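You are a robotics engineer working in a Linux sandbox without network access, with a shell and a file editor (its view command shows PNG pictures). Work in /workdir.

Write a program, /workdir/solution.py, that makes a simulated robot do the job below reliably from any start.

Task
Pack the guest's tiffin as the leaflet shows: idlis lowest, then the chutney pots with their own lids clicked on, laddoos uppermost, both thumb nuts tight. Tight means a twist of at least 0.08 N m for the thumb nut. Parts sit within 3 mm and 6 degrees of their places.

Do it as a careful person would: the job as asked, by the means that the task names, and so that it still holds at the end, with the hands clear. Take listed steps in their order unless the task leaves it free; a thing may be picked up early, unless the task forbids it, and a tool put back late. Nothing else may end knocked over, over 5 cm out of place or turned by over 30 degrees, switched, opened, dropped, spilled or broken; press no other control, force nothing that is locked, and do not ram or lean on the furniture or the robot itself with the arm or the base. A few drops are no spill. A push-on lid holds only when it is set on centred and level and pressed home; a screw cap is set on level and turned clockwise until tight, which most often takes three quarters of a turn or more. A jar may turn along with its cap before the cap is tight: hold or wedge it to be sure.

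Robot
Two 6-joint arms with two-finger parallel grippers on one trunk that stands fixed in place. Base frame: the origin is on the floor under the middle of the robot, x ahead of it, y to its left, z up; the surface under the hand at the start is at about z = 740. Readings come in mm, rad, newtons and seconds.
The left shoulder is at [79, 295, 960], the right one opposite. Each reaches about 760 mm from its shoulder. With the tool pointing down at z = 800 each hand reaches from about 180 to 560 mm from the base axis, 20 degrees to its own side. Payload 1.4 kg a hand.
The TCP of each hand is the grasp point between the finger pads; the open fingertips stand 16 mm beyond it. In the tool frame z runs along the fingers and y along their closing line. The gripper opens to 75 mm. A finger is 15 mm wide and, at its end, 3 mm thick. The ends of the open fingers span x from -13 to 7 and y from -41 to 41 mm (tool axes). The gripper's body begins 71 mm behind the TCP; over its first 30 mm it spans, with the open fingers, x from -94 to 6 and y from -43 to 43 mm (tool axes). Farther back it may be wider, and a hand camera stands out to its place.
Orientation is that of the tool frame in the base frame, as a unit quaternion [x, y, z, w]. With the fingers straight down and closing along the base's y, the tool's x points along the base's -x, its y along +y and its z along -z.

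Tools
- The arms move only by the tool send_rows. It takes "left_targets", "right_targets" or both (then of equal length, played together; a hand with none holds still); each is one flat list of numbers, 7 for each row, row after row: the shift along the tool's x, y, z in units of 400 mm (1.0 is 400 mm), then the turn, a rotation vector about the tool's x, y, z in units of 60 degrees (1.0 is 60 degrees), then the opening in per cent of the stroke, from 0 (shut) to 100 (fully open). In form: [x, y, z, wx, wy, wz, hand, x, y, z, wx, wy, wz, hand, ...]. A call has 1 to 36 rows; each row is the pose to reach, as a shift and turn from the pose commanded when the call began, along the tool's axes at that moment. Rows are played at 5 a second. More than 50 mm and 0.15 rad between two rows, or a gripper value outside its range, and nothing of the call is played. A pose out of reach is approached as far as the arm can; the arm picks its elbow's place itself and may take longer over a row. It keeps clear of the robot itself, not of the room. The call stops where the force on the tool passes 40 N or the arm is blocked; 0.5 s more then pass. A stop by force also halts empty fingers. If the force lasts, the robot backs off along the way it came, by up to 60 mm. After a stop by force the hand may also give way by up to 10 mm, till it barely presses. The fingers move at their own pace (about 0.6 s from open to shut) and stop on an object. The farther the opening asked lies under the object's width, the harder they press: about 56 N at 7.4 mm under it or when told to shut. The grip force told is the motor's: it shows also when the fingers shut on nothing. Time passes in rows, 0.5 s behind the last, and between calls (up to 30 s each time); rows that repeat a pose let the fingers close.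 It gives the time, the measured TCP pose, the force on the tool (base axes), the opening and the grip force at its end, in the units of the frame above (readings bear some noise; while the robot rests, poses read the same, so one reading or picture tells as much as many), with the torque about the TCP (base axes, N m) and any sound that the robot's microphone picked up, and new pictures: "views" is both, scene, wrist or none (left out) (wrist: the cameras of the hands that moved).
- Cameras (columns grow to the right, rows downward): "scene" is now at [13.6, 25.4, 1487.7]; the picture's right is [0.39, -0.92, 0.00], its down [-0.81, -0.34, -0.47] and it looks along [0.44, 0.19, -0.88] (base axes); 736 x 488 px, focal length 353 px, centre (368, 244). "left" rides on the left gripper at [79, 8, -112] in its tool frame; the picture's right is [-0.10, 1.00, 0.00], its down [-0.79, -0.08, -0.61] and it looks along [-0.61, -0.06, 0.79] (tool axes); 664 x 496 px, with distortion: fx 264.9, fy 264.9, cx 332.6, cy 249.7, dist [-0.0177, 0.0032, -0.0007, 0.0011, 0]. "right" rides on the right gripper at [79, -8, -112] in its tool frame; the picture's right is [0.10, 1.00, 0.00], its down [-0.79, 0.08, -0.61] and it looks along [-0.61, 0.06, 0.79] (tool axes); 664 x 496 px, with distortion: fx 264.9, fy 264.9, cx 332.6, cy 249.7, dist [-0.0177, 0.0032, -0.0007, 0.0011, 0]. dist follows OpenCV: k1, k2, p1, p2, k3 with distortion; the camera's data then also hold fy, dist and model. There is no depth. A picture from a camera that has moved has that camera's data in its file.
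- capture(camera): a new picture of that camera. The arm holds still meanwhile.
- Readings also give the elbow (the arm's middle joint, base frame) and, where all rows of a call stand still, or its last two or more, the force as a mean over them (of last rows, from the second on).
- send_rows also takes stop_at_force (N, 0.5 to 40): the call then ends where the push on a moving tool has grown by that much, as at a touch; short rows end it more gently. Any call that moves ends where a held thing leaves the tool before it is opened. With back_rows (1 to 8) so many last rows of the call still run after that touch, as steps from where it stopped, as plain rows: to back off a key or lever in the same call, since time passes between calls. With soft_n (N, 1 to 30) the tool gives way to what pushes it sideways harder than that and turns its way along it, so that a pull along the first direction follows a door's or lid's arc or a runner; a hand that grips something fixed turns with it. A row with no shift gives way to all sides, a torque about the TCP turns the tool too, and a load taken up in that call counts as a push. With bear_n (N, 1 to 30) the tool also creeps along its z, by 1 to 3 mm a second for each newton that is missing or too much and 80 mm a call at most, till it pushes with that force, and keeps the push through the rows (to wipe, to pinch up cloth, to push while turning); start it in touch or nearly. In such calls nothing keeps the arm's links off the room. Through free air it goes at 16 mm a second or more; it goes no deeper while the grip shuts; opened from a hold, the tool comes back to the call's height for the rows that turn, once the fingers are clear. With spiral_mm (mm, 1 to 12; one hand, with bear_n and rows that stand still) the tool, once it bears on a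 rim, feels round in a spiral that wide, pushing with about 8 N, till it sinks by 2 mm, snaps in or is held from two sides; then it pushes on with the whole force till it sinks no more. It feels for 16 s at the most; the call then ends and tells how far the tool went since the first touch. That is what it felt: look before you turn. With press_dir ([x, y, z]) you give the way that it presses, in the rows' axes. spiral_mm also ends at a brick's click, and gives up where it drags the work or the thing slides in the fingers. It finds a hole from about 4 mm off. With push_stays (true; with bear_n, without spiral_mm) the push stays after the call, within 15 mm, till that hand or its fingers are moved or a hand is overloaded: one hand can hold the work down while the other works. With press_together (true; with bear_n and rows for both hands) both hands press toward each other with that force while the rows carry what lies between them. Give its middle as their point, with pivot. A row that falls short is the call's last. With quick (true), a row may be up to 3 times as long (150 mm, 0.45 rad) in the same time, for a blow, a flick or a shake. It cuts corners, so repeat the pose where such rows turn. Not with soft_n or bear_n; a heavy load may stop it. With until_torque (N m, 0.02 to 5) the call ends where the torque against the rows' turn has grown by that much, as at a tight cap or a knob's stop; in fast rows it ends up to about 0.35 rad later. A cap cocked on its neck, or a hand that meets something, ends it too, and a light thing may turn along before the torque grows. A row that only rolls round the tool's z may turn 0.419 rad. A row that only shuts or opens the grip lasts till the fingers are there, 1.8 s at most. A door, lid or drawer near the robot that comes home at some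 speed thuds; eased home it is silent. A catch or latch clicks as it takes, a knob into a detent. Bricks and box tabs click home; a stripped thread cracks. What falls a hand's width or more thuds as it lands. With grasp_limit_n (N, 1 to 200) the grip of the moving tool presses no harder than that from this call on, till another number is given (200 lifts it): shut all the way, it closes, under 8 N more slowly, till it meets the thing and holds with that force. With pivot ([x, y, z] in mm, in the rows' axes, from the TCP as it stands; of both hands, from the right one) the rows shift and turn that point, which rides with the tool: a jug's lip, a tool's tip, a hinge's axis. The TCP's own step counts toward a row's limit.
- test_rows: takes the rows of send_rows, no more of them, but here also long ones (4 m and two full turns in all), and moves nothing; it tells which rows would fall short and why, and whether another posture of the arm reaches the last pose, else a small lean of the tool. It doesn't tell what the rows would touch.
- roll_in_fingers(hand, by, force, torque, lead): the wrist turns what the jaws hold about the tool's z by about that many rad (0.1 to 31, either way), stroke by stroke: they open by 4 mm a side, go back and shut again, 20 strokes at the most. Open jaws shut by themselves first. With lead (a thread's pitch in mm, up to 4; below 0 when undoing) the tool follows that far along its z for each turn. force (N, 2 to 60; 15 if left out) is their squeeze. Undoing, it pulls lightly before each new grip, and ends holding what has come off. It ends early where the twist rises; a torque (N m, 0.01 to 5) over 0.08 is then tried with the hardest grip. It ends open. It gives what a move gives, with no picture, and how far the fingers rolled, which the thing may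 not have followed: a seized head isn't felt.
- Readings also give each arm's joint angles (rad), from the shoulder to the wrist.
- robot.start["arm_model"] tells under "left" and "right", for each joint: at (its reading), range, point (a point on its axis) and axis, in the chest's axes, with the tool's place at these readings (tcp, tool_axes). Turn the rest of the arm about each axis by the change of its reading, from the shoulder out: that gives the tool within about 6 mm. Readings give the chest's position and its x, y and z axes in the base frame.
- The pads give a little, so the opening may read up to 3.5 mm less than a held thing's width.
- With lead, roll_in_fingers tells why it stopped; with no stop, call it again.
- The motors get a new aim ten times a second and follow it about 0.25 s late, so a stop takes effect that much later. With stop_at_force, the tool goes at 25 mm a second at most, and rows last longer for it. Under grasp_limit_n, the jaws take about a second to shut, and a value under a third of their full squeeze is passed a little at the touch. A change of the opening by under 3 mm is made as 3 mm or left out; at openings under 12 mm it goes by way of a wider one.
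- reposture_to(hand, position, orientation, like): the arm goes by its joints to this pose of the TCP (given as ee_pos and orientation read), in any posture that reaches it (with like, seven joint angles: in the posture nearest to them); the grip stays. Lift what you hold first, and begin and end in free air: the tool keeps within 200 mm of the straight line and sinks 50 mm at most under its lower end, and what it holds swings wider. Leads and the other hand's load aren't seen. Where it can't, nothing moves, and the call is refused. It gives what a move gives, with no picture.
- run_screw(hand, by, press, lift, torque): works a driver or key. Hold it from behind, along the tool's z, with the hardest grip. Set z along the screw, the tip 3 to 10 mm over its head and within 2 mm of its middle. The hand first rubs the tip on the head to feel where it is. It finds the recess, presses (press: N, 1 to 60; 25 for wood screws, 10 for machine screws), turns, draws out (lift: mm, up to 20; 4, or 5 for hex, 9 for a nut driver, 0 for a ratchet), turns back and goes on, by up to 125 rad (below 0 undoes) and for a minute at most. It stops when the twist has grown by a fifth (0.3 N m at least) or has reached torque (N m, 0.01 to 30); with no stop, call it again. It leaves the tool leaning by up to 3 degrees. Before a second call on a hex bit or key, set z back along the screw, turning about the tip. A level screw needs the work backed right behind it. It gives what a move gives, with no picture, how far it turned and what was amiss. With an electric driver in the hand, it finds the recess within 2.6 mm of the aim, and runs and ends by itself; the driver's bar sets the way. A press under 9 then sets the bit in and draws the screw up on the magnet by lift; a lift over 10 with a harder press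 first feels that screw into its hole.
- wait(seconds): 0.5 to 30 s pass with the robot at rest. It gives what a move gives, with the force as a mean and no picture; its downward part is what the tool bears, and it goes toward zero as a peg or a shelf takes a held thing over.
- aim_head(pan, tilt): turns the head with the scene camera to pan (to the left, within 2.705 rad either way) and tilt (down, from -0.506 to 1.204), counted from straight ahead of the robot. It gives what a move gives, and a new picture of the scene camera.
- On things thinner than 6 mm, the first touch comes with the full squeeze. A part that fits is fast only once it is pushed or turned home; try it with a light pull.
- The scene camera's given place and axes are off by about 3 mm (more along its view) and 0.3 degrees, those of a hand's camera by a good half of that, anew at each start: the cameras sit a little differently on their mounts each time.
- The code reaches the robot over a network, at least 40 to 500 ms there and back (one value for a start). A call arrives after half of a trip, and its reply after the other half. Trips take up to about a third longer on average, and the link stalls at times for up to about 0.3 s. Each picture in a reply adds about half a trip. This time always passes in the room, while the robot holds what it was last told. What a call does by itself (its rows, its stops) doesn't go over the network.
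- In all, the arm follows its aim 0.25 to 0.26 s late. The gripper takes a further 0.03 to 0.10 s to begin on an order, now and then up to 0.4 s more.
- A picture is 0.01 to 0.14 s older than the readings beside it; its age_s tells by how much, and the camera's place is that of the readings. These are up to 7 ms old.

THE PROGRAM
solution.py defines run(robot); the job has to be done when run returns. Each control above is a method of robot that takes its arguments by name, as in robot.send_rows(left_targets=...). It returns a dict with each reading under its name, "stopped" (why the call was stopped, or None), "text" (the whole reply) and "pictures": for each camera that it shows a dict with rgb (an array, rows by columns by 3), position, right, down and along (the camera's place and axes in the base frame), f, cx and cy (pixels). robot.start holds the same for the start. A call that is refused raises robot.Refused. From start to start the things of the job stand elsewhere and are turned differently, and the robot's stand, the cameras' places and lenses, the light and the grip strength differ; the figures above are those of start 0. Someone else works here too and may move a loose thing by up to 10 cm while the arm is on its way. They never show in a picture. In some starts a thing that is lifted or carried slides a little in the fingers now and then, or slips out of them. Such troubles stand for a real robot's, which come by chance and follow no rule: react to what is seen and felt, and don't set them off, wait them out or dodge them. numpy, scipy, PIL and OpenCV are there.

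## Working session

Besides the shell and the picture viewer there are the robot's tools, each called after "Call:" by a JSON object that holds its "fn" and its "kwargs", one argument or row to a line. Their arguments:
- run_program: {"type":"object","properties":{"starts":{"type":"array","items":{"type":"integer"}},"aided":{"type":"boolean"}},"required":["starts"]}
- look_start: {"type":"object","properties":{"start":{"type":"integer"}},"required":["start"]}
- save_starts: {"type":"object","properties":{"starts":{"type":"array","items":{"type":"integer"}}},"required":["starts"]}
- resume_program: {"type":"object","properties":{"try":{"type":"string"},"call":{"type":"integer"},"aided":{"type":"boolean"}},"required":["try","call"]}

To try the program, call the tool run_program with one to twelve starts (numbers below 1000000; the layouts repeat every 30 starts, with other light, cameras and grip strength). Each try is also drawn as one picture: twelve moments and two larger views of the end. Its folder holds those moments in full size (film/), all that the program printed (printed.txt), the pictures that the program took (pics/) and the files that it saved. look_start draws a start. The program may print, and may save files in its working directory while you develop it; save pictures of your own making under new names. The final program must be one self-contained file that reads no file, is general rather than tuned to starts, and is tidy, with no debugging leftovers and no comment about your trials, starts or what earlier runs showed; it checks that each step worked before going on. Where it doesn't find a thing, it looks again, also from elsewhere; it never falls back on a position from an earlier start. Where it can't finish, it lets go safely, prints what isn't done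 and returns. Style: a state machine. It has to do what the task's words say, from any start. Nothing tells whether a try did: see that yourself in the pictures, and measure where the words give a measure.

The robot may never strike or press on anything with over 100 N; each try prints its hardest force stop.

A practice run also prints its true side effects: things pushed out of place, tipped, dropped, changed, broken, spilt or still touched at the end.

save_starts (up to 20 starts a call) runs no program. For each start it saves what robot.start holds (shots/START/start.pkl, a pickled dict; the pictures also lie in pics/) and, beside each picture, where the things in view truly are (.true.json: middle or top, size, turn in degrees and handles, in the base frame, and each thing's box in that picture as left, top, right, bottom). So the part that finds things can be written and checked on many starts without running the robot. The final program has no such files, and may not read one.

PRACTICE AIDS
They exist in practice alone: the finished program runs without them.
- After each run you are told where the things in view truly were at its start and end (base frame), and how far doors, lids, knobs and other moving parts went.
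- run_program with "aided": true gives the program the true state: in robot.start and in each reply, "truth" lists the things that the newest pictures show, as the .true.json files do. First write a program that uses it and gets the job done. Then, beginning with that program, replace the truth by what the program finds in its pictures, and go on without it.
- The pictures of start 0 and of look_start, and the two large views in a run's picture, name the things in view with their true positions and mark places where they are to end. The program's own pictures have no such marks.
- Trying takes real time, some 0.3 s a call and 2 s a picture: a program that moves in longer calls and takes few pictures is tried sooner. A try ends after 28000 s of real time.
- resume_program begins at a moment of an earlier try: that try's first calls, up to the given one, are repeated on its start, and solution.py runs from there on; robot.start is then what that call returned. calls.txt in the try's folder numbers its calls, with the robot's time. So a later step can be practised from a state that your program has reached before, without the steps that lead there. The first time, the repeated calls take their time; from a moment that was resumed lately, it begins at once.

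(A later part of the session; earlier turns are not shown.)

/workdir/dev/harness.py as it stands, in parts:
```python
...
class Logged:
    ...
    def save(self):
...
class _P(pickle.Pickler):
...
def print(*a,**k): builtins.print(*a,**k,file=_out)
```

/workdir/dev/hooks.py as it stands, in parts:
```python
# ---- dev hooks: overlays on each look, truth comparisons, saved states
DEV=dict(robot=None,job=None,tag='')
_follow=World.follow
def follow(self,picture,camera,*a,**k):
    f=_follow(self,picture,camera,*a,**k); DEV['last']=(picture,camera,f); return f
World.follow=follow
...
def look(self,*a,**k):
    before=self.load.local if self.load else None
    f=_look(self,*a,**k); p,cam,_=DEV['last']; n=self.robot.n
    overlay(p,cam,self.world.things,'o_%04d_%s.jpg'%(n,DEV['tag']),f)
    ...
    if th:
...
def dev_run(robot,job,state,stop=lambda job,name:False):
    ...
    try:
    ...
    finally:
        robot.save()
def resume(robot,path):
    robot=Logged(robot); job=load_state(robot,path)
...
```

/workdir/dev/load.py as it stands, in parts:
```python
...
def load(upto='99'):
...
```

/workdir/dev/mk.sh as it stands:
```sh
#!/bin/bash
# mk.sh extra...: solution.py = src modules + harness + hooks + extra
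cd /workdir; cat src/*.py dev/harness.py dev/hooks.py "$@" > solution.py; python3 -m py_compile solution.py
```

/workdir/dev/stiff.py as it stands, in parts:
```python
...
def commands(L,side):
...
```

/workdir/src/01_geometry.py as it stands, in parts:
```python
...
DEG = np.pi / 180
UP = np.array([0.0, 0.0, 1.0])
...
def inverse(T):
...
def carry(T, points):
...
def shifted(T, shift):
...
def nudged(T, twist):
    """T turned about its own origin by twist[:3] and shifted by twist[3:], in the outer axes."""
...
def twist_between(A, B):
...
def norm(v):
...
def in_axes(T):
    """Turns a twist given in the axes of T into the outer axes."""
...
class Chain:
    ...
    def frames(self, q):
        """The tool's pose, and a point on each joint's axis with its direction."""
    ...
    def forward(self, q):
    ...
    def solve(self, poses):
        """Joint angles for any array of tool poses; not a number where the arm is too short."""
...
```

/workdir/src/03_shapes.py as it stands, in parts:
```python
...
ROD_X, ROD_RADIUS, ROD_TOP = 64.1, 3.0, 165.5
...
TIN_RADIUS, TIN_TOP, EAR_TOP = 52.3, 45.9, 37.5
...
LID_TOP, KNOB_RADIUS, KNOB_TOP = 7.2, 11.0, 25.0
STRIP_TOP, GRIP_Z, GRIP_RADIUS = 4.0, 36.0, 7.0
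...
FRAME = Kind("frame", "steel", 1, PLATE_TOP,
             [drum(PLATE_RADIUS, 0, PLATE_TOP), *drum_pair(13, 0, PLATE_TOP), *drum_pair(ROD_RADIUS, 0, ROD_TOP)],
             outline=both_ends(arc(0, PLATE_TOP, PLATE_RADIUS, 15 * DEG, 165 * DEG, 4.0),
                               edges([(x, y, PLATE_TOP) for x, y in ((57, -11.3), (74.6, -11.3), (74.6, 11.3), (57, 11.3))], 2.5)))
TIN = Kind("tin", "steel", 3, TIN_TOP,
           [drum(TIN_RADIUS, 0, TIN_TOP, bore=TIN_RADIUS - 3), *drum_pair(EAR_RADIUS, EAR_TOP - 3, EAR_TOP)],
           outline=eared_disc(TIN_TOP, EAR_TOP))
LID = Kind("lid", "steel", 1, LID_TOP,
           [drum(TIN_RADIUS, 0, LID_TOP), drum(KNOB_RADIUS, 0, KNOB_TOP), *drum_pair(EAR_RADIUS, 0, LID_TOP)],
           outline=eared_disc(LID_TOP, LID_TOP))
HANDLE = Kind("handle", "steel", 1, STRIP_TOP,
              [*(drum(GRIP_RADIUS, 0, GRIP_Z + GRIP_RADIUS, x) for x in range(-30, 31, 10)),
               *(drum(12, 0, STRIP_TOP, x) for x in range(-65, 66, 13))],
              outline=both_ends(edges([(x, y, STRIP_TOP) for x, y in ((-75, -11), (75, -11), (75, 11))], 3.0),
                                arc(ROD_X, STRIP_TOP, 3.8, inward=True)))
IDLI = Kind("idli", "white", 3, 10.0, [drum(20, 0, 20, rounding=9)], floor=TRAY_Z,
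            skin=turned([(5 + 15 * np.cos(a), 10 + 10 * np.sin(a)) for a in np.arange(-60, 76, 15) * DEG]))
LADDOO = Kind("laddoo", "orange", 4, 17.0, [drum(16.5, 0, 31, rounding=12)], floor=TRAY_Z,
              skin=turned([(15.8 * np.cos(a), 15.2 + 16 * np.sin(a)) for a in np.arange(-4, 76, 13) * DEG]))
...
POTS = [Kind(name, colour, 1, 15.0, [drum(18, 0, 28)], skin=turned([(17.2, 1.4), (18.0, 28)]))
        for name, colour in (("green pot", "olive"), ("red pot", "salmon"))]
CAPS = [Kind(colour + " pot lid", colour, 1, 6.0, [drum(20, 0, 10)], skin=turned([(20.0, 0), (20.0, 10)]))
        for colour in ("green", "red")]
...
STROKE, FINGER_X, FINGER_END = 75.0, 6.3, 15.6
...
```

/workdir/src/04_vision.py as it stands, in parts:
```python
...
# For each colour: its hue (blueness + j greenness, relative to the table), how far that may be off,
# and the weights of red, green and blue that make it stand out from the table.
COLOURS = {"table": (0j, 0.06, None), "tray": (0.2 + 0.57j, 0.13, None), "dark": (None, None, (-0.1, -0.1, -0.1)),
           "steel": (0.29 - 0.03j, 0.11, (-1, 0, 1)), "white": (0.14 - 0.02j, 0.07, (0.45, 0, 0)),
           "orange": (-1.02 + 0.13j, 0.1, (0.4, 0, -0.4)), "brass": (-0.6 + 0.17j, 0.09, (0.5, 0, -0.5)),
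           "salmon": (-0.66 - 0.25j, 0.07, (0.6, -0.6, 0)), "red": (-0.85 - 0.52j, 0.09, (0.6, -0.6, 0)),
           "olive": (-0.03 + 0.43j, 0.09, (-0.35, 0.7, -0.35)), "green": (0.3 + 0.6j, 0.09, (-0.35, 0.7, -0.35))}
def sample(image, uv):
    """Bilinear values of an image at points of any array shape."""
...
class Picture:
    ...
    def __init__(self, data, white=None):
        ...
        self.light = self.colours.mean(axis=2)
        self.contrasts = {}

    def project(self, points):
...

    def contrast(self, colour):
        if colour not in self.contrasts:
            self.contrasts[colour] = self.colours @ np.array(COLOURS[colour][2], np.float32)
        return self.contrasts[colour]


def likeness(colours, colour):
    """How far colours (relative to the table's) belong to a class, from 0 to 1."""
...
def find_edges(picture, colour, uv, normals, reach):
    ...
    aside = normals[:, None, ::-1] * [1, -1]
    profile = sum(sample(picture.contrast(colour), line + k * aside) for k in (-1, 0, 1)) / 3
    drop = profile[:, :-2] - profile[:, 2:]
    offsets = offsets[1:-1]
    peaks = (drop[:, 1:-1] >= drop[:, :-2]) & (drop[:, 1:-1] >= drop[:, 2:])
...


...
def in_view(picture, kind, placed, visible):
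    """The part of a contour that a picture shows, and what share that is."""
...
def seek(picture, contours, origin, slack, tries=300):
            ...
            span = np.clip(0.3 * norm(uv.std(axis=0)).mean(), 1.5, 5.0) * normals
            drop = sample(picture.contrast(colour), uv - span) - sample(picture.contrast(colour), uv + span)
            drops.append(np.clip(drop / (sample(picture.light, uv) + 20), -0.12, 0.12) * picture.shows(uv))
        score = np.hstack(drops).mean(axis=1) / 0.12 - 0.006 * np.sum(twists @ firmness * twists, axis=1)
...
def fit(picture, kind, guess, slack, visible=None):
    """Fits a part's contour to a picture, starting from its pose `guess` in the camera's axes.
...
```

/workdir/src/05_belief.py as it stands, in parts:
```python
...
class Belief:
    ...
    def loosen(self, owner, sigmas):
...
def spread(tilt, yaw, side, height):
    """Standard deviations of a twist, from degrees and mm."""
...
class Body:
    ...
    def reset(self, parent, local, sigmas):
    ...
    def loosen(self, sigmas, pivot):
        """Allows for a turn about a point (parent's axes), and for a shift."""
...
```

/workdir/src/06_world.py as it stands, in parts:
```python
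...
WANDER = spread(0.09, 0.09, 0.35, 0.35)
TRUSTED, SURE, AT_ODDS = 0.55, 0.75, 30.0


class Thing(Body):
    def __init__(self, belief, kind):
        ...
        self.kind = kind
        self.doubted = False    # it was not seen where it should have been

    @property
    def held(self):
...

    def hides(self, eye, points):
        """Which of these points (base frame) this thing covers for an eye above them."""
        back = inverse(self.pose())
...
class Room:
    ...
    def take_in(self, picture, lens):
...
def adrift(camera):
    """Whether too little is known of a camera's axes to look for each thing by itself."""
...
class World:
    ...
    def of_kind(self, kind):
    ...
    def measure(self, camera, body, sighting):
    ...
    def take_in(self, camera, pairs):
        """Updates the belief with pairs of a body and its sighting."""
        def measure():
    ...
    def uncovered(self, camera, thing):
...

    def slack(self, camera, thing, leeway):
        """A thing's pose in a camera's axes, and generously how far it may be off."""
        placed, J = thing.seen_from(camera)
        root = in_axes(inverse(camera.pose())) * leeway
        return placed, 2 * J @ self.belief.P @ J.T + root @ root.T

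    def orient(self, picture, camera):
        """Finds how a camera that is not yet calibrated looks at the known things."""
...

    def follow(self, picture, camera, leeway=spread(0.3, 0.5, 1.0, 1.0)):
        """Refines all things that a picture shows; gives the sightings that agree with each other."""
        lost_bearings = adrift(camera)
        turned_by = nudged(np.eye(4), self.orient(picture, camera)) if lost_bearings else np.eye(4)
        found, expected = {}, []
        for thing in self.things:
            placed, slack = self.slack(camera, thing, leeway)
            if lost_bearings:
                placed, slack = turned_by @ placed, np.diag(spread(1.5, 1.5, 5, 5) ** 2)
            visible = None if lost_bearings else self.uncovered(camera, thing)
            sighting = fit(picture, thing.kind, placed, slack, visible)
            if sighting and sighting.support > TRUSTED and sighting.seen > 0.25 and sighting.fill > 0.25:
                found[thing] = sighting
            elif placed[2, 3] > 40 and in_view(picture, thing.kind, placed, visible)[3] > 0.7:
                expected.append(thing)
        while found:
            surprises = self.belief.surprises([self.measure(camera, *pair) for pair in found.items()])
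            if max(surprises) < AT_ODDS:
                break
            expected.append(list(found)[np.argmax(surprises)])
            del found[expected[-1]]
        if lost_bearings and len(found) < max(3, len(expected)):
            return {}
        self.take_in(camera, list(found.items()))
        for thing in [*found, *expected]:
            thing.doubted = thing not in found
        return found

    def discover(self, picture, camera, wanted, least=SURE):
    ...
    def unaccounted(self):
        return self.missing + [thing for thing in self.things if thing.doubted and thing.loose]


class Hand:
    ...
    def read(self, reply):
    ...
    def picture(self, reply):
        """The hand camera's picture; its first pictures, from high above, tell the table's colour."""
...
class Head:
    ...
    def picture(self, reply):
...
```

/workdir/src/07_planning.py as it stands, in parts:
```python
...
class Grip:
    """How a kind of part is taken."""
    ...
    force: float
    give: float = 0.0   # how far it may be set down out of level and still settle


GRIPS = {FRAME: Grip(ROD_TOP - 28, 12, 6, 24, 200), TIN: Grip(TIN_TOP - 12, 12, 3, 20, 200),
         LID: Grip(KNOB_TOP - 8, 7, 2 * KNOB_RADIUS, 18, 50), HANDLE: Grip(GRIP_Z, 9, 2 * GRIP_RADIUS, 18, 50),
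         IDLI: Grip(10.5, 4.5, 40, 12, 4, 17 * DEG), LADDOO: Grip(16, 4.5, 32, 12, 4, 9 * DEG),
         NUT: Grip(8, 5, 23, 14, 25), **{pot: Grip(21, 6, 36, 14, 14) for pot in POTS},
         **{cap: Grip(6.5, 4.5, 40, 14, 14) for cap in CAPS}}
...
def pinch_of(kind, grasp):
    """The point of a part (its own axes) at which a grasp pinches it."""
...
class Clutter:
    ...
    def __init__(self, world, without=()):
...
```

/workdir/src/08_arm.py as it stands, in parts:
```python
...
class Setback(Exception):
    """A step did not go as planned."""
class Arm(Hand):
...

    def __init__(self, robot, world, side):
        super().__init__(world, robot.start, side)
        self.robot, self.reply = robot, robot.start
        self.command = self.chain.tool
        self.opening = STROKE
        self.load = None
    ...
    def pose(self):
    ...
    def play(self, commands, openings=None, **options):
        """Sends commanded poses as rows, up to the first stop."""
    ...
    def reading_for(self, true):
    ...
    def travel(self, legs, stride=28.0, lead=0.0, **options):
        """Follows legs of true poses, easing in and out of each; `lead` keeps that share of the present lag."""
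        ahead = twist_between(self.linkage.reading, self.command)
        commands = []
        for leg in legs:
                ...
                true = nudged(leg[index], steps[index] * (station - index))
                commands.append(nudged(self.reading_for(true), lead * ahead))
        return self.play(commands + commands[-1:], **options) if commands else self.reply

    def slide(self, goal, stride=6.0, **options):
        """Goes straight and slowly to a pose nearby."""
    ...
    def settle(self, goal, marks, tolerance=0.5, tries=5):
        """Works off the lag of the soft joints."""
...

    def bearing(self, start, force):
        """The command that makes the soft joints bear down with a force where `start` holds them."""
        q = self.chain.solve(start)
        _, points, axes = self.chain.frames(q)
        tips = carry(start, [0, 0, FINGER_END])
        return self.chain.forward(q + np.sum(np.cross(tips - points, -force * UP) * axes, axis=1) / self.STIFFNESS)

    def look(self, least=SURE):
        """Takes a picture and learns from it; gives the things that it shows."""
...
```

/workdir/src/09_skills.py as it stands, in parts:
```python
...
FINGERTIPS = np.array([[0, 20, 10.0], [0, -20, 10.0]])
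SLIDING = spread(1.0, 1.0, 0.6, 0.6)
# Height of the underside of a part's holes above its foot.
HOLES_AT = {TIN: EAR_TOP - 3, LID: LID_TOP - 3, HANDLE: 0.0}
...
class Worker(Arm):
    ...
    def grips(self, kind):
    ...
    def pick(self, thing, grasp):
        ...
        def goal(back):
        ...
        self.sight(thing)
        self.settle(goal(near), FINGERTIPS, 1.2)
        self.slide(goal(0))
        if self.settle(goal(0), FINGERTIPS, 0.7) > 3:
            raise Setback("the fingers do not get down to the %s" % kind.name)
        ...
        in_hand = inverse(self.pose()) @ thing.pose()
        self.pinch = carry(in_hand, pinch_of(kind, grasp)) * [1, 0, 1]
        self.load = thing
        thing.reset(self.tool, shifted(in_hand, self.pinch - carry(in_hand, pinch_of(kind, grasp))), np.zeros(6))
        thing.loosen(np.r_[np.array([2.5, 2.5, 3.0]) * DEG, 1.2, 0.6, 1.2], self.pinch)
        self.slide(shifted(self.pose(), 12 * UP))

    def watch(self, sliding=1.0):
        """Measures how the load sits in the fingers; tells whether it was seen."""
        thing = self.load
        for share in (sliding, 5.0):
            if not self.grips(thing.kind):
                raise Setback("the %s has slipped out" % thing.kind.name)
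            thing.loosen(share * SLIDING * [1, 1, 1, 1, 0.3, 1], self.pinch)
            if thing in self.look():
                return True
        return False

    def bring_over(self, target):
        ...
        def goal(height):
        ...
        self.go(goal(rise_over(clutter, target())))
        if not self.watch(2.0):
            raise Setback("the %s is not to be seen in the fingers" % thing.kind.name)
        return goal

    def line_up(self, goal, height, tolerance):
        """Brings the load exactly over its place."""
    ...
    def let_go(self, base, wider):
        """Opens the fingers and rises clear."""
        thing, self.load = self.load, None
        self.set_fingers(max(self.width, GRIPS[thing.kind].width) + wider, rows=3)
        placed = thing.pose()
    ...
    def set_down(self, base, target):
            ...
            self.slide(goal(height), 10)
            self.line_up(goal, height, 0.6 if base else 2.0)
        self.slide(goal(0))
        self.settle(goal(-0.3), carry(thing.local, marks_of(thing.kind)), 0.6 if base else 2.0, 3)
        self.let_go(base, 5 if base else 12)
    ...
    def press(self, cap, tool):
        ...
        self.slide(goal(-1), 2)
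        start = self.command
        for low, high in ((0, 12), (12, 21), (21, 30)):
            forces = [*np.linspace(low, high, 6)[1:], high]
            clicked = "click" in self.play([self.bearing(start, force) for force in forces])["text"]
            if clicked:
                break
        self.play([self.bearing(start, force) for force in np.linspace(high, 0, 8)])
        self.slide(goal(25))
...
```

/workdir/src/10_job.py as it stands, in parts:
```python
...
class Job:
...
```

View /tmp/m.png

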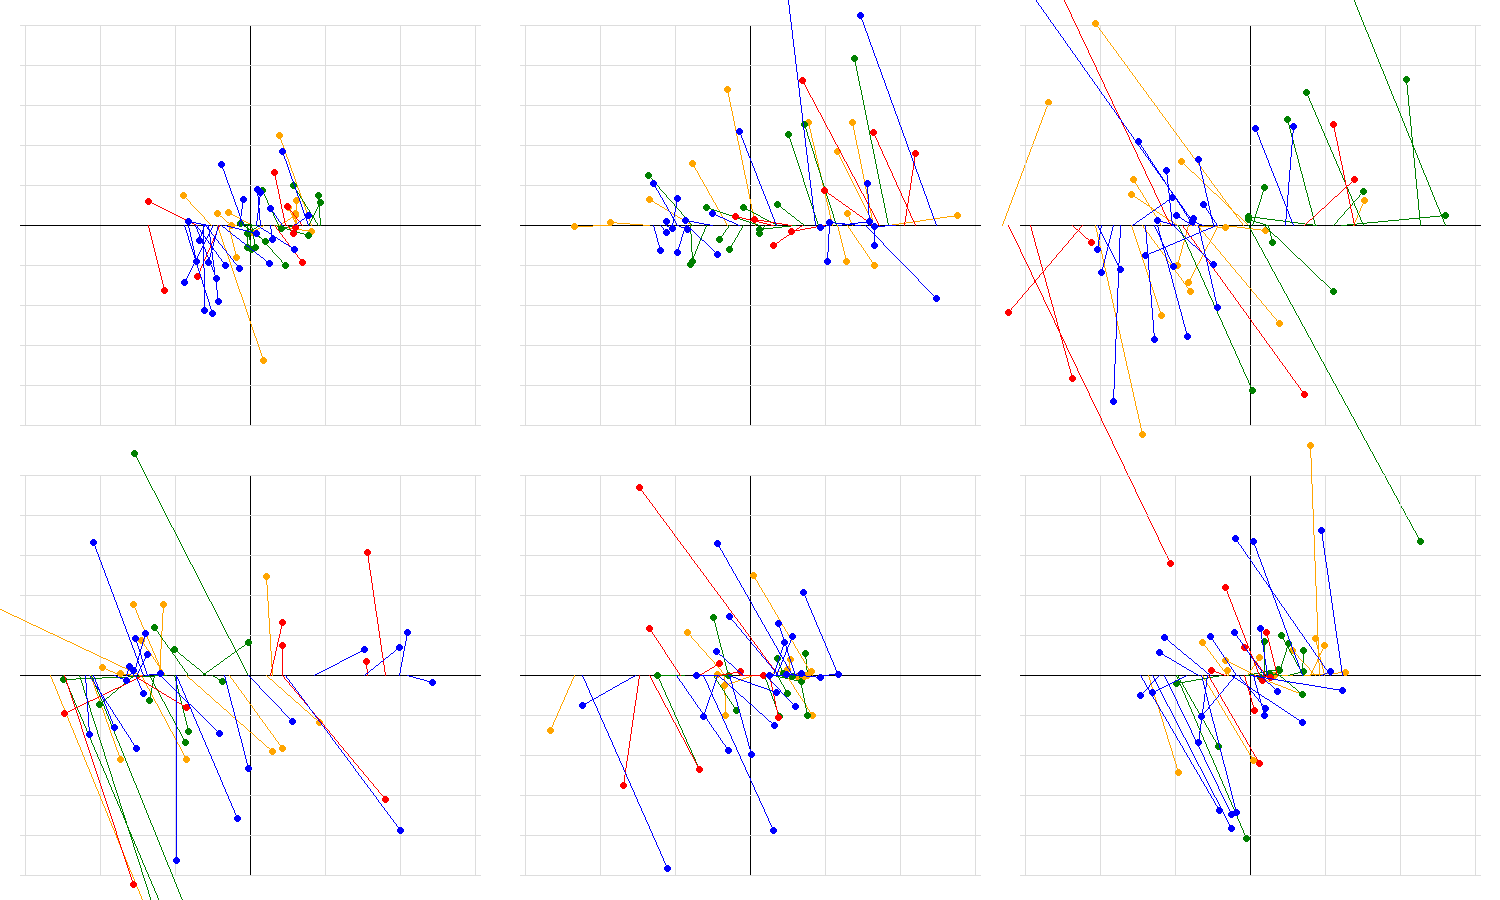

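```bash
cd /workdir && export OMP_NUM_THREADS=1
python3 - <<'E'
def sub(p,*pairs):
    s=open(p).read()
    for a,b in pairs:
        assert s.count(a)==1,(p,a,s.count(a))
        s=s.replace(a,b)
    open(p,'w').write(s)
sub('src/04_vision.py',
('''# and the weights of red, green and blue that make it stand out from the table.
''','''# and the weights of red, green and blue that make it stand out (none: it may be lighter or darker).
'''),
('''"white": (0.14 - 0.02j, 0.07, (0.45, 0, 0))''','''"white": (0.14 - 0.02j, 0.07, None)'''),
('''        self.contrasts = {}
''',''),
('''
    def contrast(self, colour):
        if colour not in self.contrasts:
            self.contrasts[colour] = self.colours @ np.array(COLOURS[colour][2], np.float32)
        return self.contrasts[colour]

''','''

def contrast(colour, inside, outside):
    """How well a part of this colour shows where its edge runs between these two."""
    weights = COLOURS[colour][2]
    return 0.3 * norm(inside - outside) if weights is None else (inside - outside) @ np.array(weights, np.float32)

'''),
('''    profile = sum(sample(picture.contrast(colour), line + k * aside) for k in (-1, 0, 1)) / 3
    drop = profile[:, :-2] - profile[:, 2:]
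''','''    profile = sum(sample(picture.colours, line + k * aside) for k in (-1, 0, 1)) / 3
    drop = contrast(colour, profile[:, :-2], profile[:, 2:])
'''),
('''            drop = sample(picture.contrast(colour), uv - span) - sample(picture.contrast(colour), uv + span)
''','''            drop = contrast(colour, sample(picture.colours, uv - span), sample(picture.colours, uv + span))
'''))
sub('src/06_world.py',
('''TRUSTED, SURE, AT_ODDS = 0.55, 0.75, 30.0
''','''SLIDING = spread(1.0, 1.0, 0.6, 0.6) * [1, 1, 1, 1, 0.3, 1]
TRUSTED, SURE, AT_ODDS = 0.55, 0.75, 30.0
'''),
('''        self.doubted = False    # it was not seen where it should have been
''','''        self.doubted = False    # it was not seen where it should have been
        self.pinch = None       # where it is held, tool axes
'''),
('''    def hides(self, eye, points):
''','''    def jolt(self, share=1.0):
        """Allows for this thing's having been bumped, or having slid in the fingers."""
        if self.held:
            self.loosen(5 * share * SLIDING, self.pinch)
        elif self.loose:
            self.belief.loosen(self, share * spread(0, 5, 8, 0))
        else:
            self.belief.loosen(self, share * (spread(1, 1, 0.7, 1.5) if self.kind.skin is None else spread(3, 0, 3, 1)))
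            self.parent.jolt(share if self.parent.loose or self.kind.skin is None else 0.5 * share)

    def hides(self, eye, points):
'''),
('''    def follow(self, picture, camera, leeway=spread(0.3, 0.5, 1.0, 1.0)):
        """Refines all things that a picture shows; gives the sightings that agree with each other."""
        lost_bearings = adrift(camera)
        turned_by = nudged(np.eye(4), self.orient(picture, camera)) if lost_bearings else np.eye(4)
        found, expected = {}, []
        for thing in self.things:
            placed, slack = self.slack(camera, thing, leeway)
            if lost_bearings:
                placed, slack = turned_by @ placed, np.diag(spread(1.5, 1.5, 5, 5) ** 2)
            visible = None if lost_bearings else self.uncovered(camera, thing)
            sighting = fit(picture, thing.kind, placed, slack, visible)
            if sighting and sighting.support > TRUSTED and sighting.seen > 0.25 and sighting.fill > 0.25:
                found[thing] = sighting
            elif placed[2, 3] > 40 and in_view(picture, thing.kind, placed, visible)[3] > 0.7:
                expected.append(thing)
        while found:
            surprises = self.belief.surprises([self.measure(camera, *pair) for pair in found.items()])
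            if max(surprises) < AT_ODDS:
                break
            expected.append(list(found)[np.argmax(surprises)])
            del found[expected[-1]]
        if lost_bearings and len(found) < max(3, len(expected)):
            return {}
        self.take_in(camera, list(found.items()))
        for thing in [*found, *expected]:
            thing.doubted = thing not in found
        return found
''','''    def recognise(self, picture, thing, placed, slack, visible, least):
        sighting = fit(picture, thing.kind, placed, slack, visible)
        if sighting and sighting.support > least and sighting.seen > 0.25 and (sighting.fill > 0.25 or not thing.loose):
            return sighting

    def follow(self, picture, camera):
        """Refines all things that a picture shows; gives the sightings that agree with each other."""
        lost_bearings = adrift(camera)
        turned_by = nudged(np.eye(4), self.orient(picture, camera)) if lost_bearings else np.eye(4)
        found, shares = {}, {}
        for thing in self.things:
            placed, slack = self.slack(camera, thing)
            if lost_bearings:
                placed, slack = turned_by @ placed, np.diag(spread(1.5, 1.5, 5, 5) ** 2)
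            visible = None if lost_bearings else self.uncovered(camera, thing)
            shares[thing] = in_view(picture, thing.kind, placed, visible)[3] if placed[2, 3] > 40 else 0.0
            if shares[thing] > 0.2 and (sighting := self.recognise(picture, thing, placed, slack, visible, TRUSTED)):
                found[thing] = sighting
        while found:
            surprises = self.belief.surprises([self.measure(camera, *pair) for pair in found.items()])
            if max(surprises) < AT_ODDS:
                break
            del found[list(found)[np.argmax(surprises)]]
        if lost_bearings and len(found) < max(3, sum(share > 0.7 for share in shares.values()) / 2):
            return {}
        self.take_in(camera, list(found.items()))
        for thing in sorted(shares, key=lambda thing: -shares[thing] * thing.kind.radius):
            if thing not in found and shares[thing] > 0.35 and (sighting := self.trace(picture, camera, thing)):
                found[thing] = sighting
            if thing in found or shares[thing] > 0.7:
                thing.doubted = thing not in found
        return found

    def trace(self, picture, camera, thing):
        """Looks for a thing a little way off its place."""
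        calm = self.belief.P.copy()
        thing.jolt()
        sighting = self.recognise(picture, thing, *self.slack(camera, thing), self.uncovered(camera, thing), SURE)
        if sighting and sighting.seen > 0.35 and self.belief.surprises([self.measure(camera, thing, sighting)])[0] < AT_ODDS:
            self.take_in(camera, [(thing, sighting)])
            return sighting
        self.belief.P = calm
'''),
('''    def slack(self, camera, thing, leeway):''','''    def slack(self, camera, thing):'''),
('''        root = in_axes(inverse(camera.pose())) * leeway
''','''        root = in_axes(inverse(camera.pose())) * spread(0.3, 0.5, 1.0, 1.0)
'''),
('''        return self.missing + [thing for thing in self.things if thing.doubted and thing.loose]
''','''        bases = [thing.parent for thing in self.things]
        return self.missing + [thing for thing in self.things if thing.doubted and thing.loose and thing not in bases]
'''))
sub('src/07_planning.py',
('''    give: float = 0.0   # how far it may be set down out of level and still settle
''','''    give: float = 0.0   # how far it may be set down out of level and still settle
    weight: float = 0.2
'''),
('''GRIPS = {FRAME: Grip(ROD_TOP - 28, 12, 6, 24, 200), TIN: Grip(TIN_TOP - 12, 12, 3, 20, 200),
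         LID: Grip(KNOB_TOP - 8, 7, 2 * KNOB_RADIUS, 18, 50), HANDLE: Grip(GRIP_Z, 9, 2 * GRIP_RADIUS, 18, 50),
         IDLI: Grip(10.5, 4.5, 40, 12, 4, 17 * DEG), LADDOO: Grip(16, 4.5, 32, 12, 4, 9 * DEG),
''','''GRIPS = {FRAME: Grip(ROD_TOP - 28, 12, 6, 24, 200, weight=3.3), TIN: Grip(TIN_TOP - 12, 12, 3, 20, 200, weight=0.8),
         LID: Grip(KNOB_TOP - 8, 7, 2 * KNOB_RADIUS, 18, 50), HANDLE: Grip(GRIP_Z, 9, 2 * GRIP_RADIUS, 18, 50),
         IDLI: Grip(10.5, 4.5, 40, 12, 1.5, 17 * DEG), LADDOO: Grip(16, 4.5, 32, 12, 1.5, 9 * DEG),
'''))
sub('src/08_arm.py',
('''        ahead = twist_between(self.linkage.reading, self.command)
''','''        ahead = twist_between(self.burdened(self.linkage.reading), self.command)
'''),
('''                commands.append(nudged(self.reading_for(true), lead * ahead))
''','''                commands.append(nudged(self.burdened(self.reading_for(true)), lead * ahead))
'''),
('''    def bearing(self, start, force):
        """The command that makes the soft joints bear down with a force where `start` holds them."""
        q = self.chain.solve(start)
        _, points, axes = self.chain.frames(q)
        tips = carry(start, [0, 0, FINGER_END])
        return self.chain.forward(q + np.sum(np.cross(tips - points, -force * UP) * axes, axis=1) / self.STIFFNESS)
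''','''    def bearing(self, start, force, point):
        """The command that makes the soft joints bear down on a point of the tool where `start` holds them."""
        q = self.chain.solve(start)
        if np.isnan(q).any():
            return start
        _, points, axes = self.chain.frames(q)
        moments = np.sum(np.cross(carry(start, point) - points, -force * UP) * axes, axis=1)
        return self.chain.forward(q + moments / self.STIFFNESS)

    def burdened(self, command, share=1.0):
        """The same for holding up the load."""
        if self.load is None:
            return command
        return self.bearing(command, -share * GRIPS[self.load.kind].weight, self.load.local[:3, 3])
'''))
sub('src/09_skills.py',
('''SLIDING = spread(1.0, 1.0, 0.6, 0.6)
''',''),
('''    def __init__(self, robot, world, side):
        super().__init__(robot, world, side)
        self.pinch = None       # where the load is held, tool axes

''',''),
('''        self.pinch = carry(in_hand, pinch_of(kind, grasp)) * [1, 0, 1]
        self.load = thing
        thing.reset(self.tool, shifted(in_hand, self.pinch - carry(in_hand, pinch_of(kind, grasp))), np.zeros(6))
        thing.loosen(np.r_[np.array([2.5, 2.5, 3.0]) * DEG, 1.2, 0.6, 1.2], self.pinch)
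        self.slide(shifted(self.pose(), 12 * UP))
''','''        thing.pinch = carry(in_hand, pinch_of(kind, grasp)) * [1, 0, 1]
        self.load = thing
        thing.reset(self.tool, shifted(in_hand, thing.pinch - carry(in_hand, pinch_of(kind, grasp))), np.zeros(6))
        thing.loosen(np.r_[np.array([2.5, 2.5, 4.0 if kind is TIN else 2.5]) * DEG, 1.2, 0.6, 1.2], thing.pinch)
        self.play([self.burdened(self.command, share) for share in (0.5, 1.0)])
        self.slide(shifted(self.pose(), 12 * UP))
'''),
('''        thing = self.load
        for share in (sliding, 5.0):
            if not self.grips(thing.kind):
                raise Setback("the %s has slipped out" % thing.kind.name)
            thing.loosen(share * SLIDING * [1, 1, 1, 1, 0.3, 1], self.pinch)
            if thing in self.look():
                return True
        return False
''','''        thing = self.load
        if not self.grips(thing.kind):
            raise Setback("the %s has slipped out" % thing.kind.name)
        thing.jolt(0.2 * sliding)
        for frame in self.world.of_kind(FRAME):
            frame.jolt(0.04)
        return thing in self.look()
'''),
('''        if not self.watch(2.0):
            raise Setback("the %s is not to be seen in the fingers" % thing.kind.name)
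''','''        if not self.watch(2.0) and thing.kind in HOLES_AT:
            raise Setback("the %s is not to be seen in the fingers" % thing.kind.name)
'''),
('''        thing, self.load = self.load, None
''','''        self.play([self.burdened(self.command, share) for share in (-0.5, -1.0)])
        thing, self.load = self.load, None
'''),
('''self.line_up(goal, height, 0.6 if base else 2.0)''','''self.line_up(goal, height, 0.8 if base else 2.5)'''),
('''0.6 if base else 2.0, 3)''','''0.8 if base else 2.0, 3)'''),
('''self.settle(goal(near), FINGERTIPS, 1.2)''','''self.settle(goal(near), FINGERTIPS, 2.0)'''),
('''if self.settle(goal(0), FINGERTIPS, 0.7) > 3:''','''if self.settle(goal(0), FINGERTIPS, 0.9) > 3:'''),
('''self.play([self.bearing(start, force) for force in forces])''','''self.play([self.bearing(start, force, tips) for force in forces])'''),
('''self.play([self.bearing(start, force) for force in np.linspace(high, 0, 8)])''','''self.play([self.bearing(start, force, tips) for force in np.linspace(high, 0, 8)])'''),
('''        start = self.command
''','''        start, tips = self.command, [0, 0, FINGER_END]
'''))
E
cat > dev/sub.py <<'E'
def sub(p,*pairs):
    p='/workdir/'+p; s=open(p).read()
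    for a,b in pairs:
        assert s.count(a)==1,(p,a,s.count(a))
        s=s.replace(a,b)
    open(p,'w').write(s)
E
time python3 dev/rep2.py 1 009_start0 009_start7 2>&1 | cut -c1-200
```

```text
3 scene 0 doubt [] new 19 missing [] 0.0+2.5s
4 scene 19 doubt [] new [] missing [] 0.8+0.1s
5 left 10 doubt [] new [] missing [] 0.4+0.0s
6 left 3 doubt [] new [] missing [] 0.2+0.0s
7 left 5 doubt [] new [] missing [] 0.2+0.0s
8 left 15 doubt [] new [] missing [] 0.5+0.0s
9 left 11 doubt [] new [] missing [] 0.4+0.0s
10 left 11 doubt [] new [] missing [] 0.3+0.0s
11 left 14 doubt [] new [] missing [] 0.4+0.0s
13 left 7 doubt [] new [] missing [] 0.3+0.0s
16 left 3 doubt [] new [] missing [] 0.1+0.0s
19 left 1 doubt [] new [] missing [] 0.1+0.0s
22 right 14 doubt [] new [] missing [] 0.5+0.0s
23 right 11 doubt [] new [] missing [] 0.3+0.0s
24 right 11 doubt [] new [] missing [] 0.3+0.0s
25 right 19 doubt [] new [] missing [] 0.6+0.0s
26 right 8 doubt [] new [] missing [] 0.3+0.0s
27 right 10 doubt [] new [] missing [] 0.3+0.0s
29 right 8 doubt [] new [] missing [] 0.3+0.0s
32 right 11 doubt [] new [] missing [] 0.4+0.0s
35 right 12 doubt [] new [] missing [] 0.4+0.0s
38 right 8 doubt [] new [] missing [] 0.3+0.0s
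41 right 9 doubt [] new [] missing [] 0.3+0.0s
44 right 10 doubt ['tin'] new [] missing [] 0.5+0.2s
009_start0 errors [0.9 1.2 2.1 0.9 1.8 0.4 1.6 1.9 2.1 0.9 1.5 1.5 1.7 2.4 1.3 0.9]
3 scene 0 doubt [] new 19 missing [] 0.0+1.9s
4 scene 19 doubt [] new [] missing [] 0.5+0.0s
5 left 10 doubt [] new [] missing [] 0.3+0.0s
6 left 2 doubt [] new [] missing [] 0.1+0.0s
7 left 4 doubt [] new [] missing [] 0.2+0.0s
8 left 16 doubt [] new [] missing [] 0.5+0.0s
9 left 11 doubt [] new [] missing [] 0.3+0.0s
10 left 10 doubt [] new [] missing [] 0.3+0.0s
11 left 15 doubt [] new [] missing [] 0.4+0.0s
13 left 5 doubt ['tin'] new ['tin'] missing [] 0.2+0.2s
16 left 2 doubt [] new [] missing [] 0.1+0.0s
19 left 2 doubt [] new [] missing [] 0.1+0.0s
22 left 1 doubt [] new [] missing [] 0.1+0.0s
25 right 11 doubt [] new [] missing [] 0.4+0.0s
26 right 12 doubt [] new [] missing [] 0.3+0.0s
27 right 14 doubt [] new [] missing [] 0.4+0.0s
28 right 17 doubt [] new [] missing [] 0.5+0.0s
29 right 11 doubt [] new [] missing [] 0.4+0.0s
30 right 11 doubt [] new [] missing [] 0.3+0.0s
32 right 5 doubt [] new [] missing [] 0.2+0.0s
35 right 7 doubt [] new [] missing [] 0.2+0.0s
38 right 9 doubt [] new [] missing [] 0.3+0.0s
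41 right 8 doubt [] new [] missing [] 0.2+0.0s
44 right 10 doubt [] new [] missing [] 0.3+0.0s
009_start7 errors [ 1.6 92.4  2.7  3.8  1.1  0.9  1.2  0.8  0.6  0.6  1.5  1.5  0.7  1.4  0.4  1. ]
real	0m22.102s
user	0m21.473s
sys	0m0.256s
```

```bash
cd /workdir && df -h . | tail -1 && du -sh runs/015_start0 && python3 - <<'E'
import sys; sys.path.insert(0,'dev')
from sub import sub
sub('dev/hooks.py',
('''def follow(self,picture,camera,*a,**k):
''','''LOOKS={}
def follow(self,picture,camera,*a,**k):
    import io
    room,self.room=self.room,None; b=io.BytesIO(); _P(b).dump((self,camera,picture.white,DEV.get('width'))); self.room=room; LOOKS[DEV['robot'].n]=b.getvalue()
'''),
('''    before=self.load.local if self.load else None
''','''    before=self.load.local if self.load else None; DEV['width']=self.width
'''),
('''        robot.save()
''','''        robot.save(); pickle.dump(LOOKS,open('looks.pkl','wb')); print('END clock',robot.log[-1][2].get('clock'),'cpu %.0f'%time.process_time(),'real %.0f'%(time.time()-T0))
'''),
('''DEV=dict(robot=None,job=None,tag='')''','''DEV=dict(robot=None,job=None,tag=''); T0=time.time()
def layout(robot):
    f=[t for t in robot.start.get('truth',[]) if t['name']=='tiffin frame']
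    return {(457,213):0,(467,232):2,(468,173):7,(491,67):21,(460,140):14,(474,154):20,(534,-5):28}.get(tuple(round(v) for v in f[0]['centre'][:2])) if f else None
def skip(job,*kinds):
    job.steps[:]=[s for s in job.steps if s.kind not in kinds]'''))
E
cat > dev/x2.py <<'E'
def run(robot):
    robot=Logged(robot); job=Job(robot); n=layout(robot); print('layout',n)
    if n==0: skip(job,LADDOO,*POTS,*CAPS)
    if n==21: skip(job,IDLI,LADDOO,*POTS,*CAPS)
    if n==2: skip(job,IDLI,LADDOO)
    if n==7: skip(job,IDLI,*POTS,*CAPS)
    dev_run(robot,job,job.survey)
E
dev/mk.sh dev/x2.py
```

```text
/dev/vda        252G  2.3G   79G   3% /
82M	runs/015_start0
```

Call:
{"fn": "run_program", "kwargs": {
  "starts": [0,2,7,21],
  "aided": true
}}

```text
start 0: the program ran to its end; ended at 233 s after 140 calls; force stops 0; side effects: none; picture: runs/016_start0/film.png
truly, at the start (base frame, mm): tiffin frame middle [457.0, 213.0, 823.0], turned -178.0 degrees; tiffin tin middle [296.0, 358.0, 763.0], turned -86.0 degrees; tiffin tin middle [390.0, 548.0, 763.0], turned 75.0 degrees; tiffin tin middle [445.0, 365.0, 763.0], turned -90.0 degrees; tiffin lid middle [611.0, 510.0, 752.0], turned 160.0 degrees; tiffin handle middle [317.0, 153.0, 761.0], turned -98.0 degrees; small idli middle [516.0, -49.0, 754.0], turned -89.0 degrees; small idli middle [518.0, -129.0, 754.0], turned -89.0 degrees; small idli middle [520.0, -209.0, 754.0], turned -89.0 degrees; laddoo middle [440.0, -33.0, 759.0], turned -89.0 degrees; laddoo middle [441.0, -98.0, 759.0], turned -89.0 degrees; laddoo middle [443.0, -163.0, 759.0], turned -89.0 degrees; laddoo middle [445.0, -228.0, 759.0], turned -89.0 degrees; green chutney pot middle [292.0, -209.0, 754.0], turned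 111.0 degrees; red chutney pot middle [284.0, -137.0, 754.0], turned -10.0 degrees; thumb nut middle [356.0, -89.0, 746.0], turned 149.0 degrees
truly, at the end (base frame, mm): tiffin frame middle [457.0, 213.0, 823.0], turned -178.0 degrees; tiffin tin middle [296.0, 358.0, 763.0], turned -86.0 degrees; tiffin tin middle [390.0, 548.0, 763.0], turned 75.0 degrees; tiffin tin middle [445.0, 365.0, 763.0], turned -90.0 degrees; tiffin lid middle [611.0, 510.0, 752.0], turned 160.0 degrees; tiffin handle middle [317.0, 153.0, 761.0], turned -98.0 degrees; small idli middle [516.0, -49.0, 754.0], turned -89.0 degrees; small idli middle [518.0, -129.0, 754.0], turned -89.0 degrees; small idli middle [520.0, -209.0, 754.0], turned -89.0 degrees; laddoo middle [440.0, -33.0, 759.0], turned -89.0 degrees; laddoo middle [441.0, -98.0, 759.0], turned -89.0 degrees; laddoo middle [443.0, -163.0, 759.0], turned -89.0 degrees; laddoo middle [445.0, -228.0, 759.0], turned -89.0 degrees; green chutney pot middle [292.0, -209.0, 754.0], turned 111.0 degrees; red chutney pot middle [284.0, -137.0, 754.0], turned -10.0 degrees; thumb nut middle [356.0, -89.0, 746.0], turned 149.0 degrees

start 2: the program ran to its end; ended at 676 s after 353 calls; force stops 1, the hardest at 41 N; side effects: wf pot red lid is still touched; picture: runs/016_start2/film.png
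truly, at the start (base frame, mm): tiffin frame middle [467.0, 232.0, 823.0], turned 118.0 degrees; tiffin tin middle [248.0, 378.0, 763.0], turned 107.0 degrees; tiffin tin middle [271.0, 571.0, 763.0], turned 0.0 degrees; tiffin tin middle [395.0, 415.0, 763.0], turned -90.0 degrees; tiffin lid middle [543.0, 606.0, 752.0], turned -101.0 degrees; tiffin handle middle [254.0, 119.0, 761.0], turned 1.0 degrees; small idli middle [462.0, 25.0, 754.0], turned -90.0 degrees; small idli middle [462.0, -55.0, 754.0], turned -90.0 degrees; small idli middle [462.0, -135.0, 754.0], turned -90.0 degrees; laddoo middle [386.0, 43.0, 759.0], turned -90.0 degrees; laddoo middle [386.0, -22.0, 759.0], turned -90.0 degrees; laddoo middle [386.0, -87.0, 759.0], turned -90.0 degrees; laddoo middle [386.0, -152.0, 759.0], turned -90.0 degrees; green chutney pot middle [243.0, 181.0, 754.0], turned -143.0 degrees; red chutney pot middle [214.0, -203.0, 754.0], turned 78.0 degrees; thumb nut middle [212.0, 23.0, 746.0], turned -98.0 degrees
truly, at the end (base frame, mm): tiffin frame middle [369.0, 158.0, 823.0], turned 60.0 degrees; tiffin tin middle [248.0, 378.0, 763.0], turned 107.0 degrees; tiffin tin middle [370.0, 159.0, 808.0], turned -120.0 degrees; tiffin tin middle [370.0, 158.0, 768.0], turned -120.0 degrees; tiffin handle middle [310.0, -149.0, 761.0], turned -90.0 degrees; small idli middle [462.0, 25.0, 754.0], turned -90.0 degrees; small idli middle [462.0, -55.0, 754.0], turned -90.0 degrees; small idli middle [462.0, -135.0, 754.0], turned -90.0 degrees; laddoo middle [386.0, 43.0, 759.0], turned -90.0 degrees; laddoo middle [386.0, -22.0, 759.0], turned -90.0 degrees; laddoo middle [386.0, -87.0, 759.0], turned -90.0 degrees; laddoo middle [386.0, -152.0, 759.0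], turned -90.0 degrees; green chutney pot middle [351.0, 170.0, 803.0], turned 139.0 degrees; red chutney pot middle [389.0, 147.0, 803.0], turned 166.0 degrees; thumb nut middle [212.0, 23.0, 746.0], turned -98.0 degrees; thumb nut middle [571.0, -52.0, 746.0], turned 172.0 degrees

start 7: the program ran to its end; ended at 368 s after 201 calls; force stops 0; side effects: wf tin1 is still touched; picture: runs/016_start7/film.png
truly, at the start (base frame, mm): tiffin frame middle [468.0, 173.0, 823.0], turned 58.0 degrees; tiffin tin middle [384.0, 380.0, 763.0], turned -55.0 degrees; tiffin tin middle [563.0, 360.0, 763.0], turned -83.0 degrees; tiffin lid middle [627.0, 562.0, 752.0], turned -103.0 degrees; tiffin handle middle [322.0, 125.0, 761.0], turned 83.0 degrees; small idli middle [630.0, 5.0, 754.0], turned -91.0 degrees; small idli middle [628.0, -75.0, 754.0], turned -91.0 degrees; small idli middle [627.0, -155.0, 754.0], turned -91.0 degrees; laddoo middle [554.0, 25.0, 759.0], turned -91.0 degrees; laddoo middle [553.0, -40.0, 759.0], turned -91.0 degrees; laddoo middle [551.0, -105.0, 759.0], turned -91.0 degrees; laddoo middle [550.0, -170.0, 759.0], turned -91.0 degrees; green chutney pot middle [337.0, -149.0, 754.0], turned 2.0 degrees; red chutney pot middle [501.0, -270.0, 754.0], turned 146.0 degrees; thumb nut middle [435.0, -138.0, 746.0], turned -56.0 degrees; thumb nut middle [441.0, -58.0, 746.0], turned 153.0 degrees
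truly, at the end (base frame, mm): tiffin frame middle [371.0, 98.0, 823.0], turned 60.0 degrees; tiffin tin middle [371.0, 99.0, 768.0], turned -119.0 degrees; tiffin tin middle [371.0, 98.0, 888.0], turned -119.0 degrees; tiffin tin middle [563.0, 360.0, 763.0], turned -83.0 degrees; tiffin handle middle [387.0, -210.0, 761.0], turned 0.0 degrees; small idli middle [630.0, 5.0, 754.0], turned -91.0 degrees; small idli middle [628.0, -75.0, 754.0], turned -91.0 degrees; small idli middle [627.0, -155.0, 754.0], turned -91.0 degrees; laddoo middle [554.0, 25.0, 759.0], turned -91.0 degrees; laddoo middle [553.0, -40.0, 759.0], turned -91.0 degrees; laddoo middle [551.0, -105.0, 759.0], turned -91.0 degrees; laddoo middle [550.0, -170.0, 759.0], turned -91.0 degrees; green chutney pot middle [337.0, -149.0, 754.0], turned 2.0 degrees; red chutney pot middle [501.0, -270.0, 754.0], turned 146.0 degrees; thumb nut middle [435.0, -138.0, 746.0], turned -56.0 degrees; thumb nut middle [441.0, -58.0, 746.0], turned 153.0 degrees

start 21: the program ran to its end; ended at 493 s after 245 calls; force stops 0; side effects: wf handle is still touched; picture: runs/016_start21/film.png
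truly, at the start (base frame, mm): tiffin frame middle [491.0, 67.0, 823.0], turned -100.0 degrees; tiffin tin middle [286.0, 285.0, 763.0], turned -28.0 degrees; tiffin tin middle [313.0, 543.0, 763.0], turned 127.0 degrees; tiffin tin middle [541.0, 275.0, 763.0], turned -100.0 degrees; tiffin lid middle [516.0, 462.0, 752.0], turned -111.0 degrees; tiffin handle middle [326.0, 108.0, 761.0], turned -110.0 degrees; small idli middle [506.0, -134.0, 754.0], turned -87.0 degrees; small idli middle [510.0, -214.0, 754.0], turned -87.0 degrees; small idli middle [515.0, -294.0, 754.0], turned -87.0 degrees; laddoo middle [429.0, -120.0, 759.0], turned -87.0 degrees; laddoo middle [433.0, -185.0, 759.0], turned -87.0 degrees; laddoo middle [436.0, -250.0, 759.0], turned -87.0 degrees; laddoo middle [440.0, -315.0, 759.0], turned -87.0 degrees; green chutney pot middle [367.0, -430.0, 754.0], turned 34.0 degrees; red chutney pot middle [317.0, -232.0, 754.0], turned 96.0 degrees; thumb nut middle [238.0, 108.0, 746.0], turned 131.0 degrees
truly, at the end (base frame, mm): tiffin frame middle [398.0, 8.0, 823.0], turned -90.0 degrees; tiffin tin middle [398.0, 8.0, 848.0], turned -91.0 degrees; tiffin tin middle [399.0, 8.0, 768.0], turned -90.0 degrees; tiffin tin middle [399.0, 8.0, 808.0], turned 90.0 degrees; tiffin lid middle [398.0, 8.0, 877.0], turned -90.0 degrees; tiffin handle middle [398.0, 12.0, 935.0], turned -91.0 degrees; small idli middle [506.0, -134.0, 754.0], turned -87.0 degrees; small idli middle [510.0, -214.0, 754.0], turned -87.0 degrees; small idli middle [515.0, -294.0, 754.0], turned -87.0 degrees; laddoo middle [429.0, -120.0, 759.0], turned -87.0 degrees; laddoo middle [433.0, -185.0, 759.0], turned -87.0 degrees; laddoo middle [436.0, -250.0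, 759.0], turned -87.0 degrees; laddoo middle [440.0, -315.0, 759.0], turned -87.0 degrees; green chutney pot middle [367.0, -430.0, 754.0], turned 34.0 degrees; red chutney pot middle [317.0, -232.0, 754.0], turned 96.0 degrees; thumb nut middle [238.0, 108.0, 746.0], turned 131.0 degrees
```

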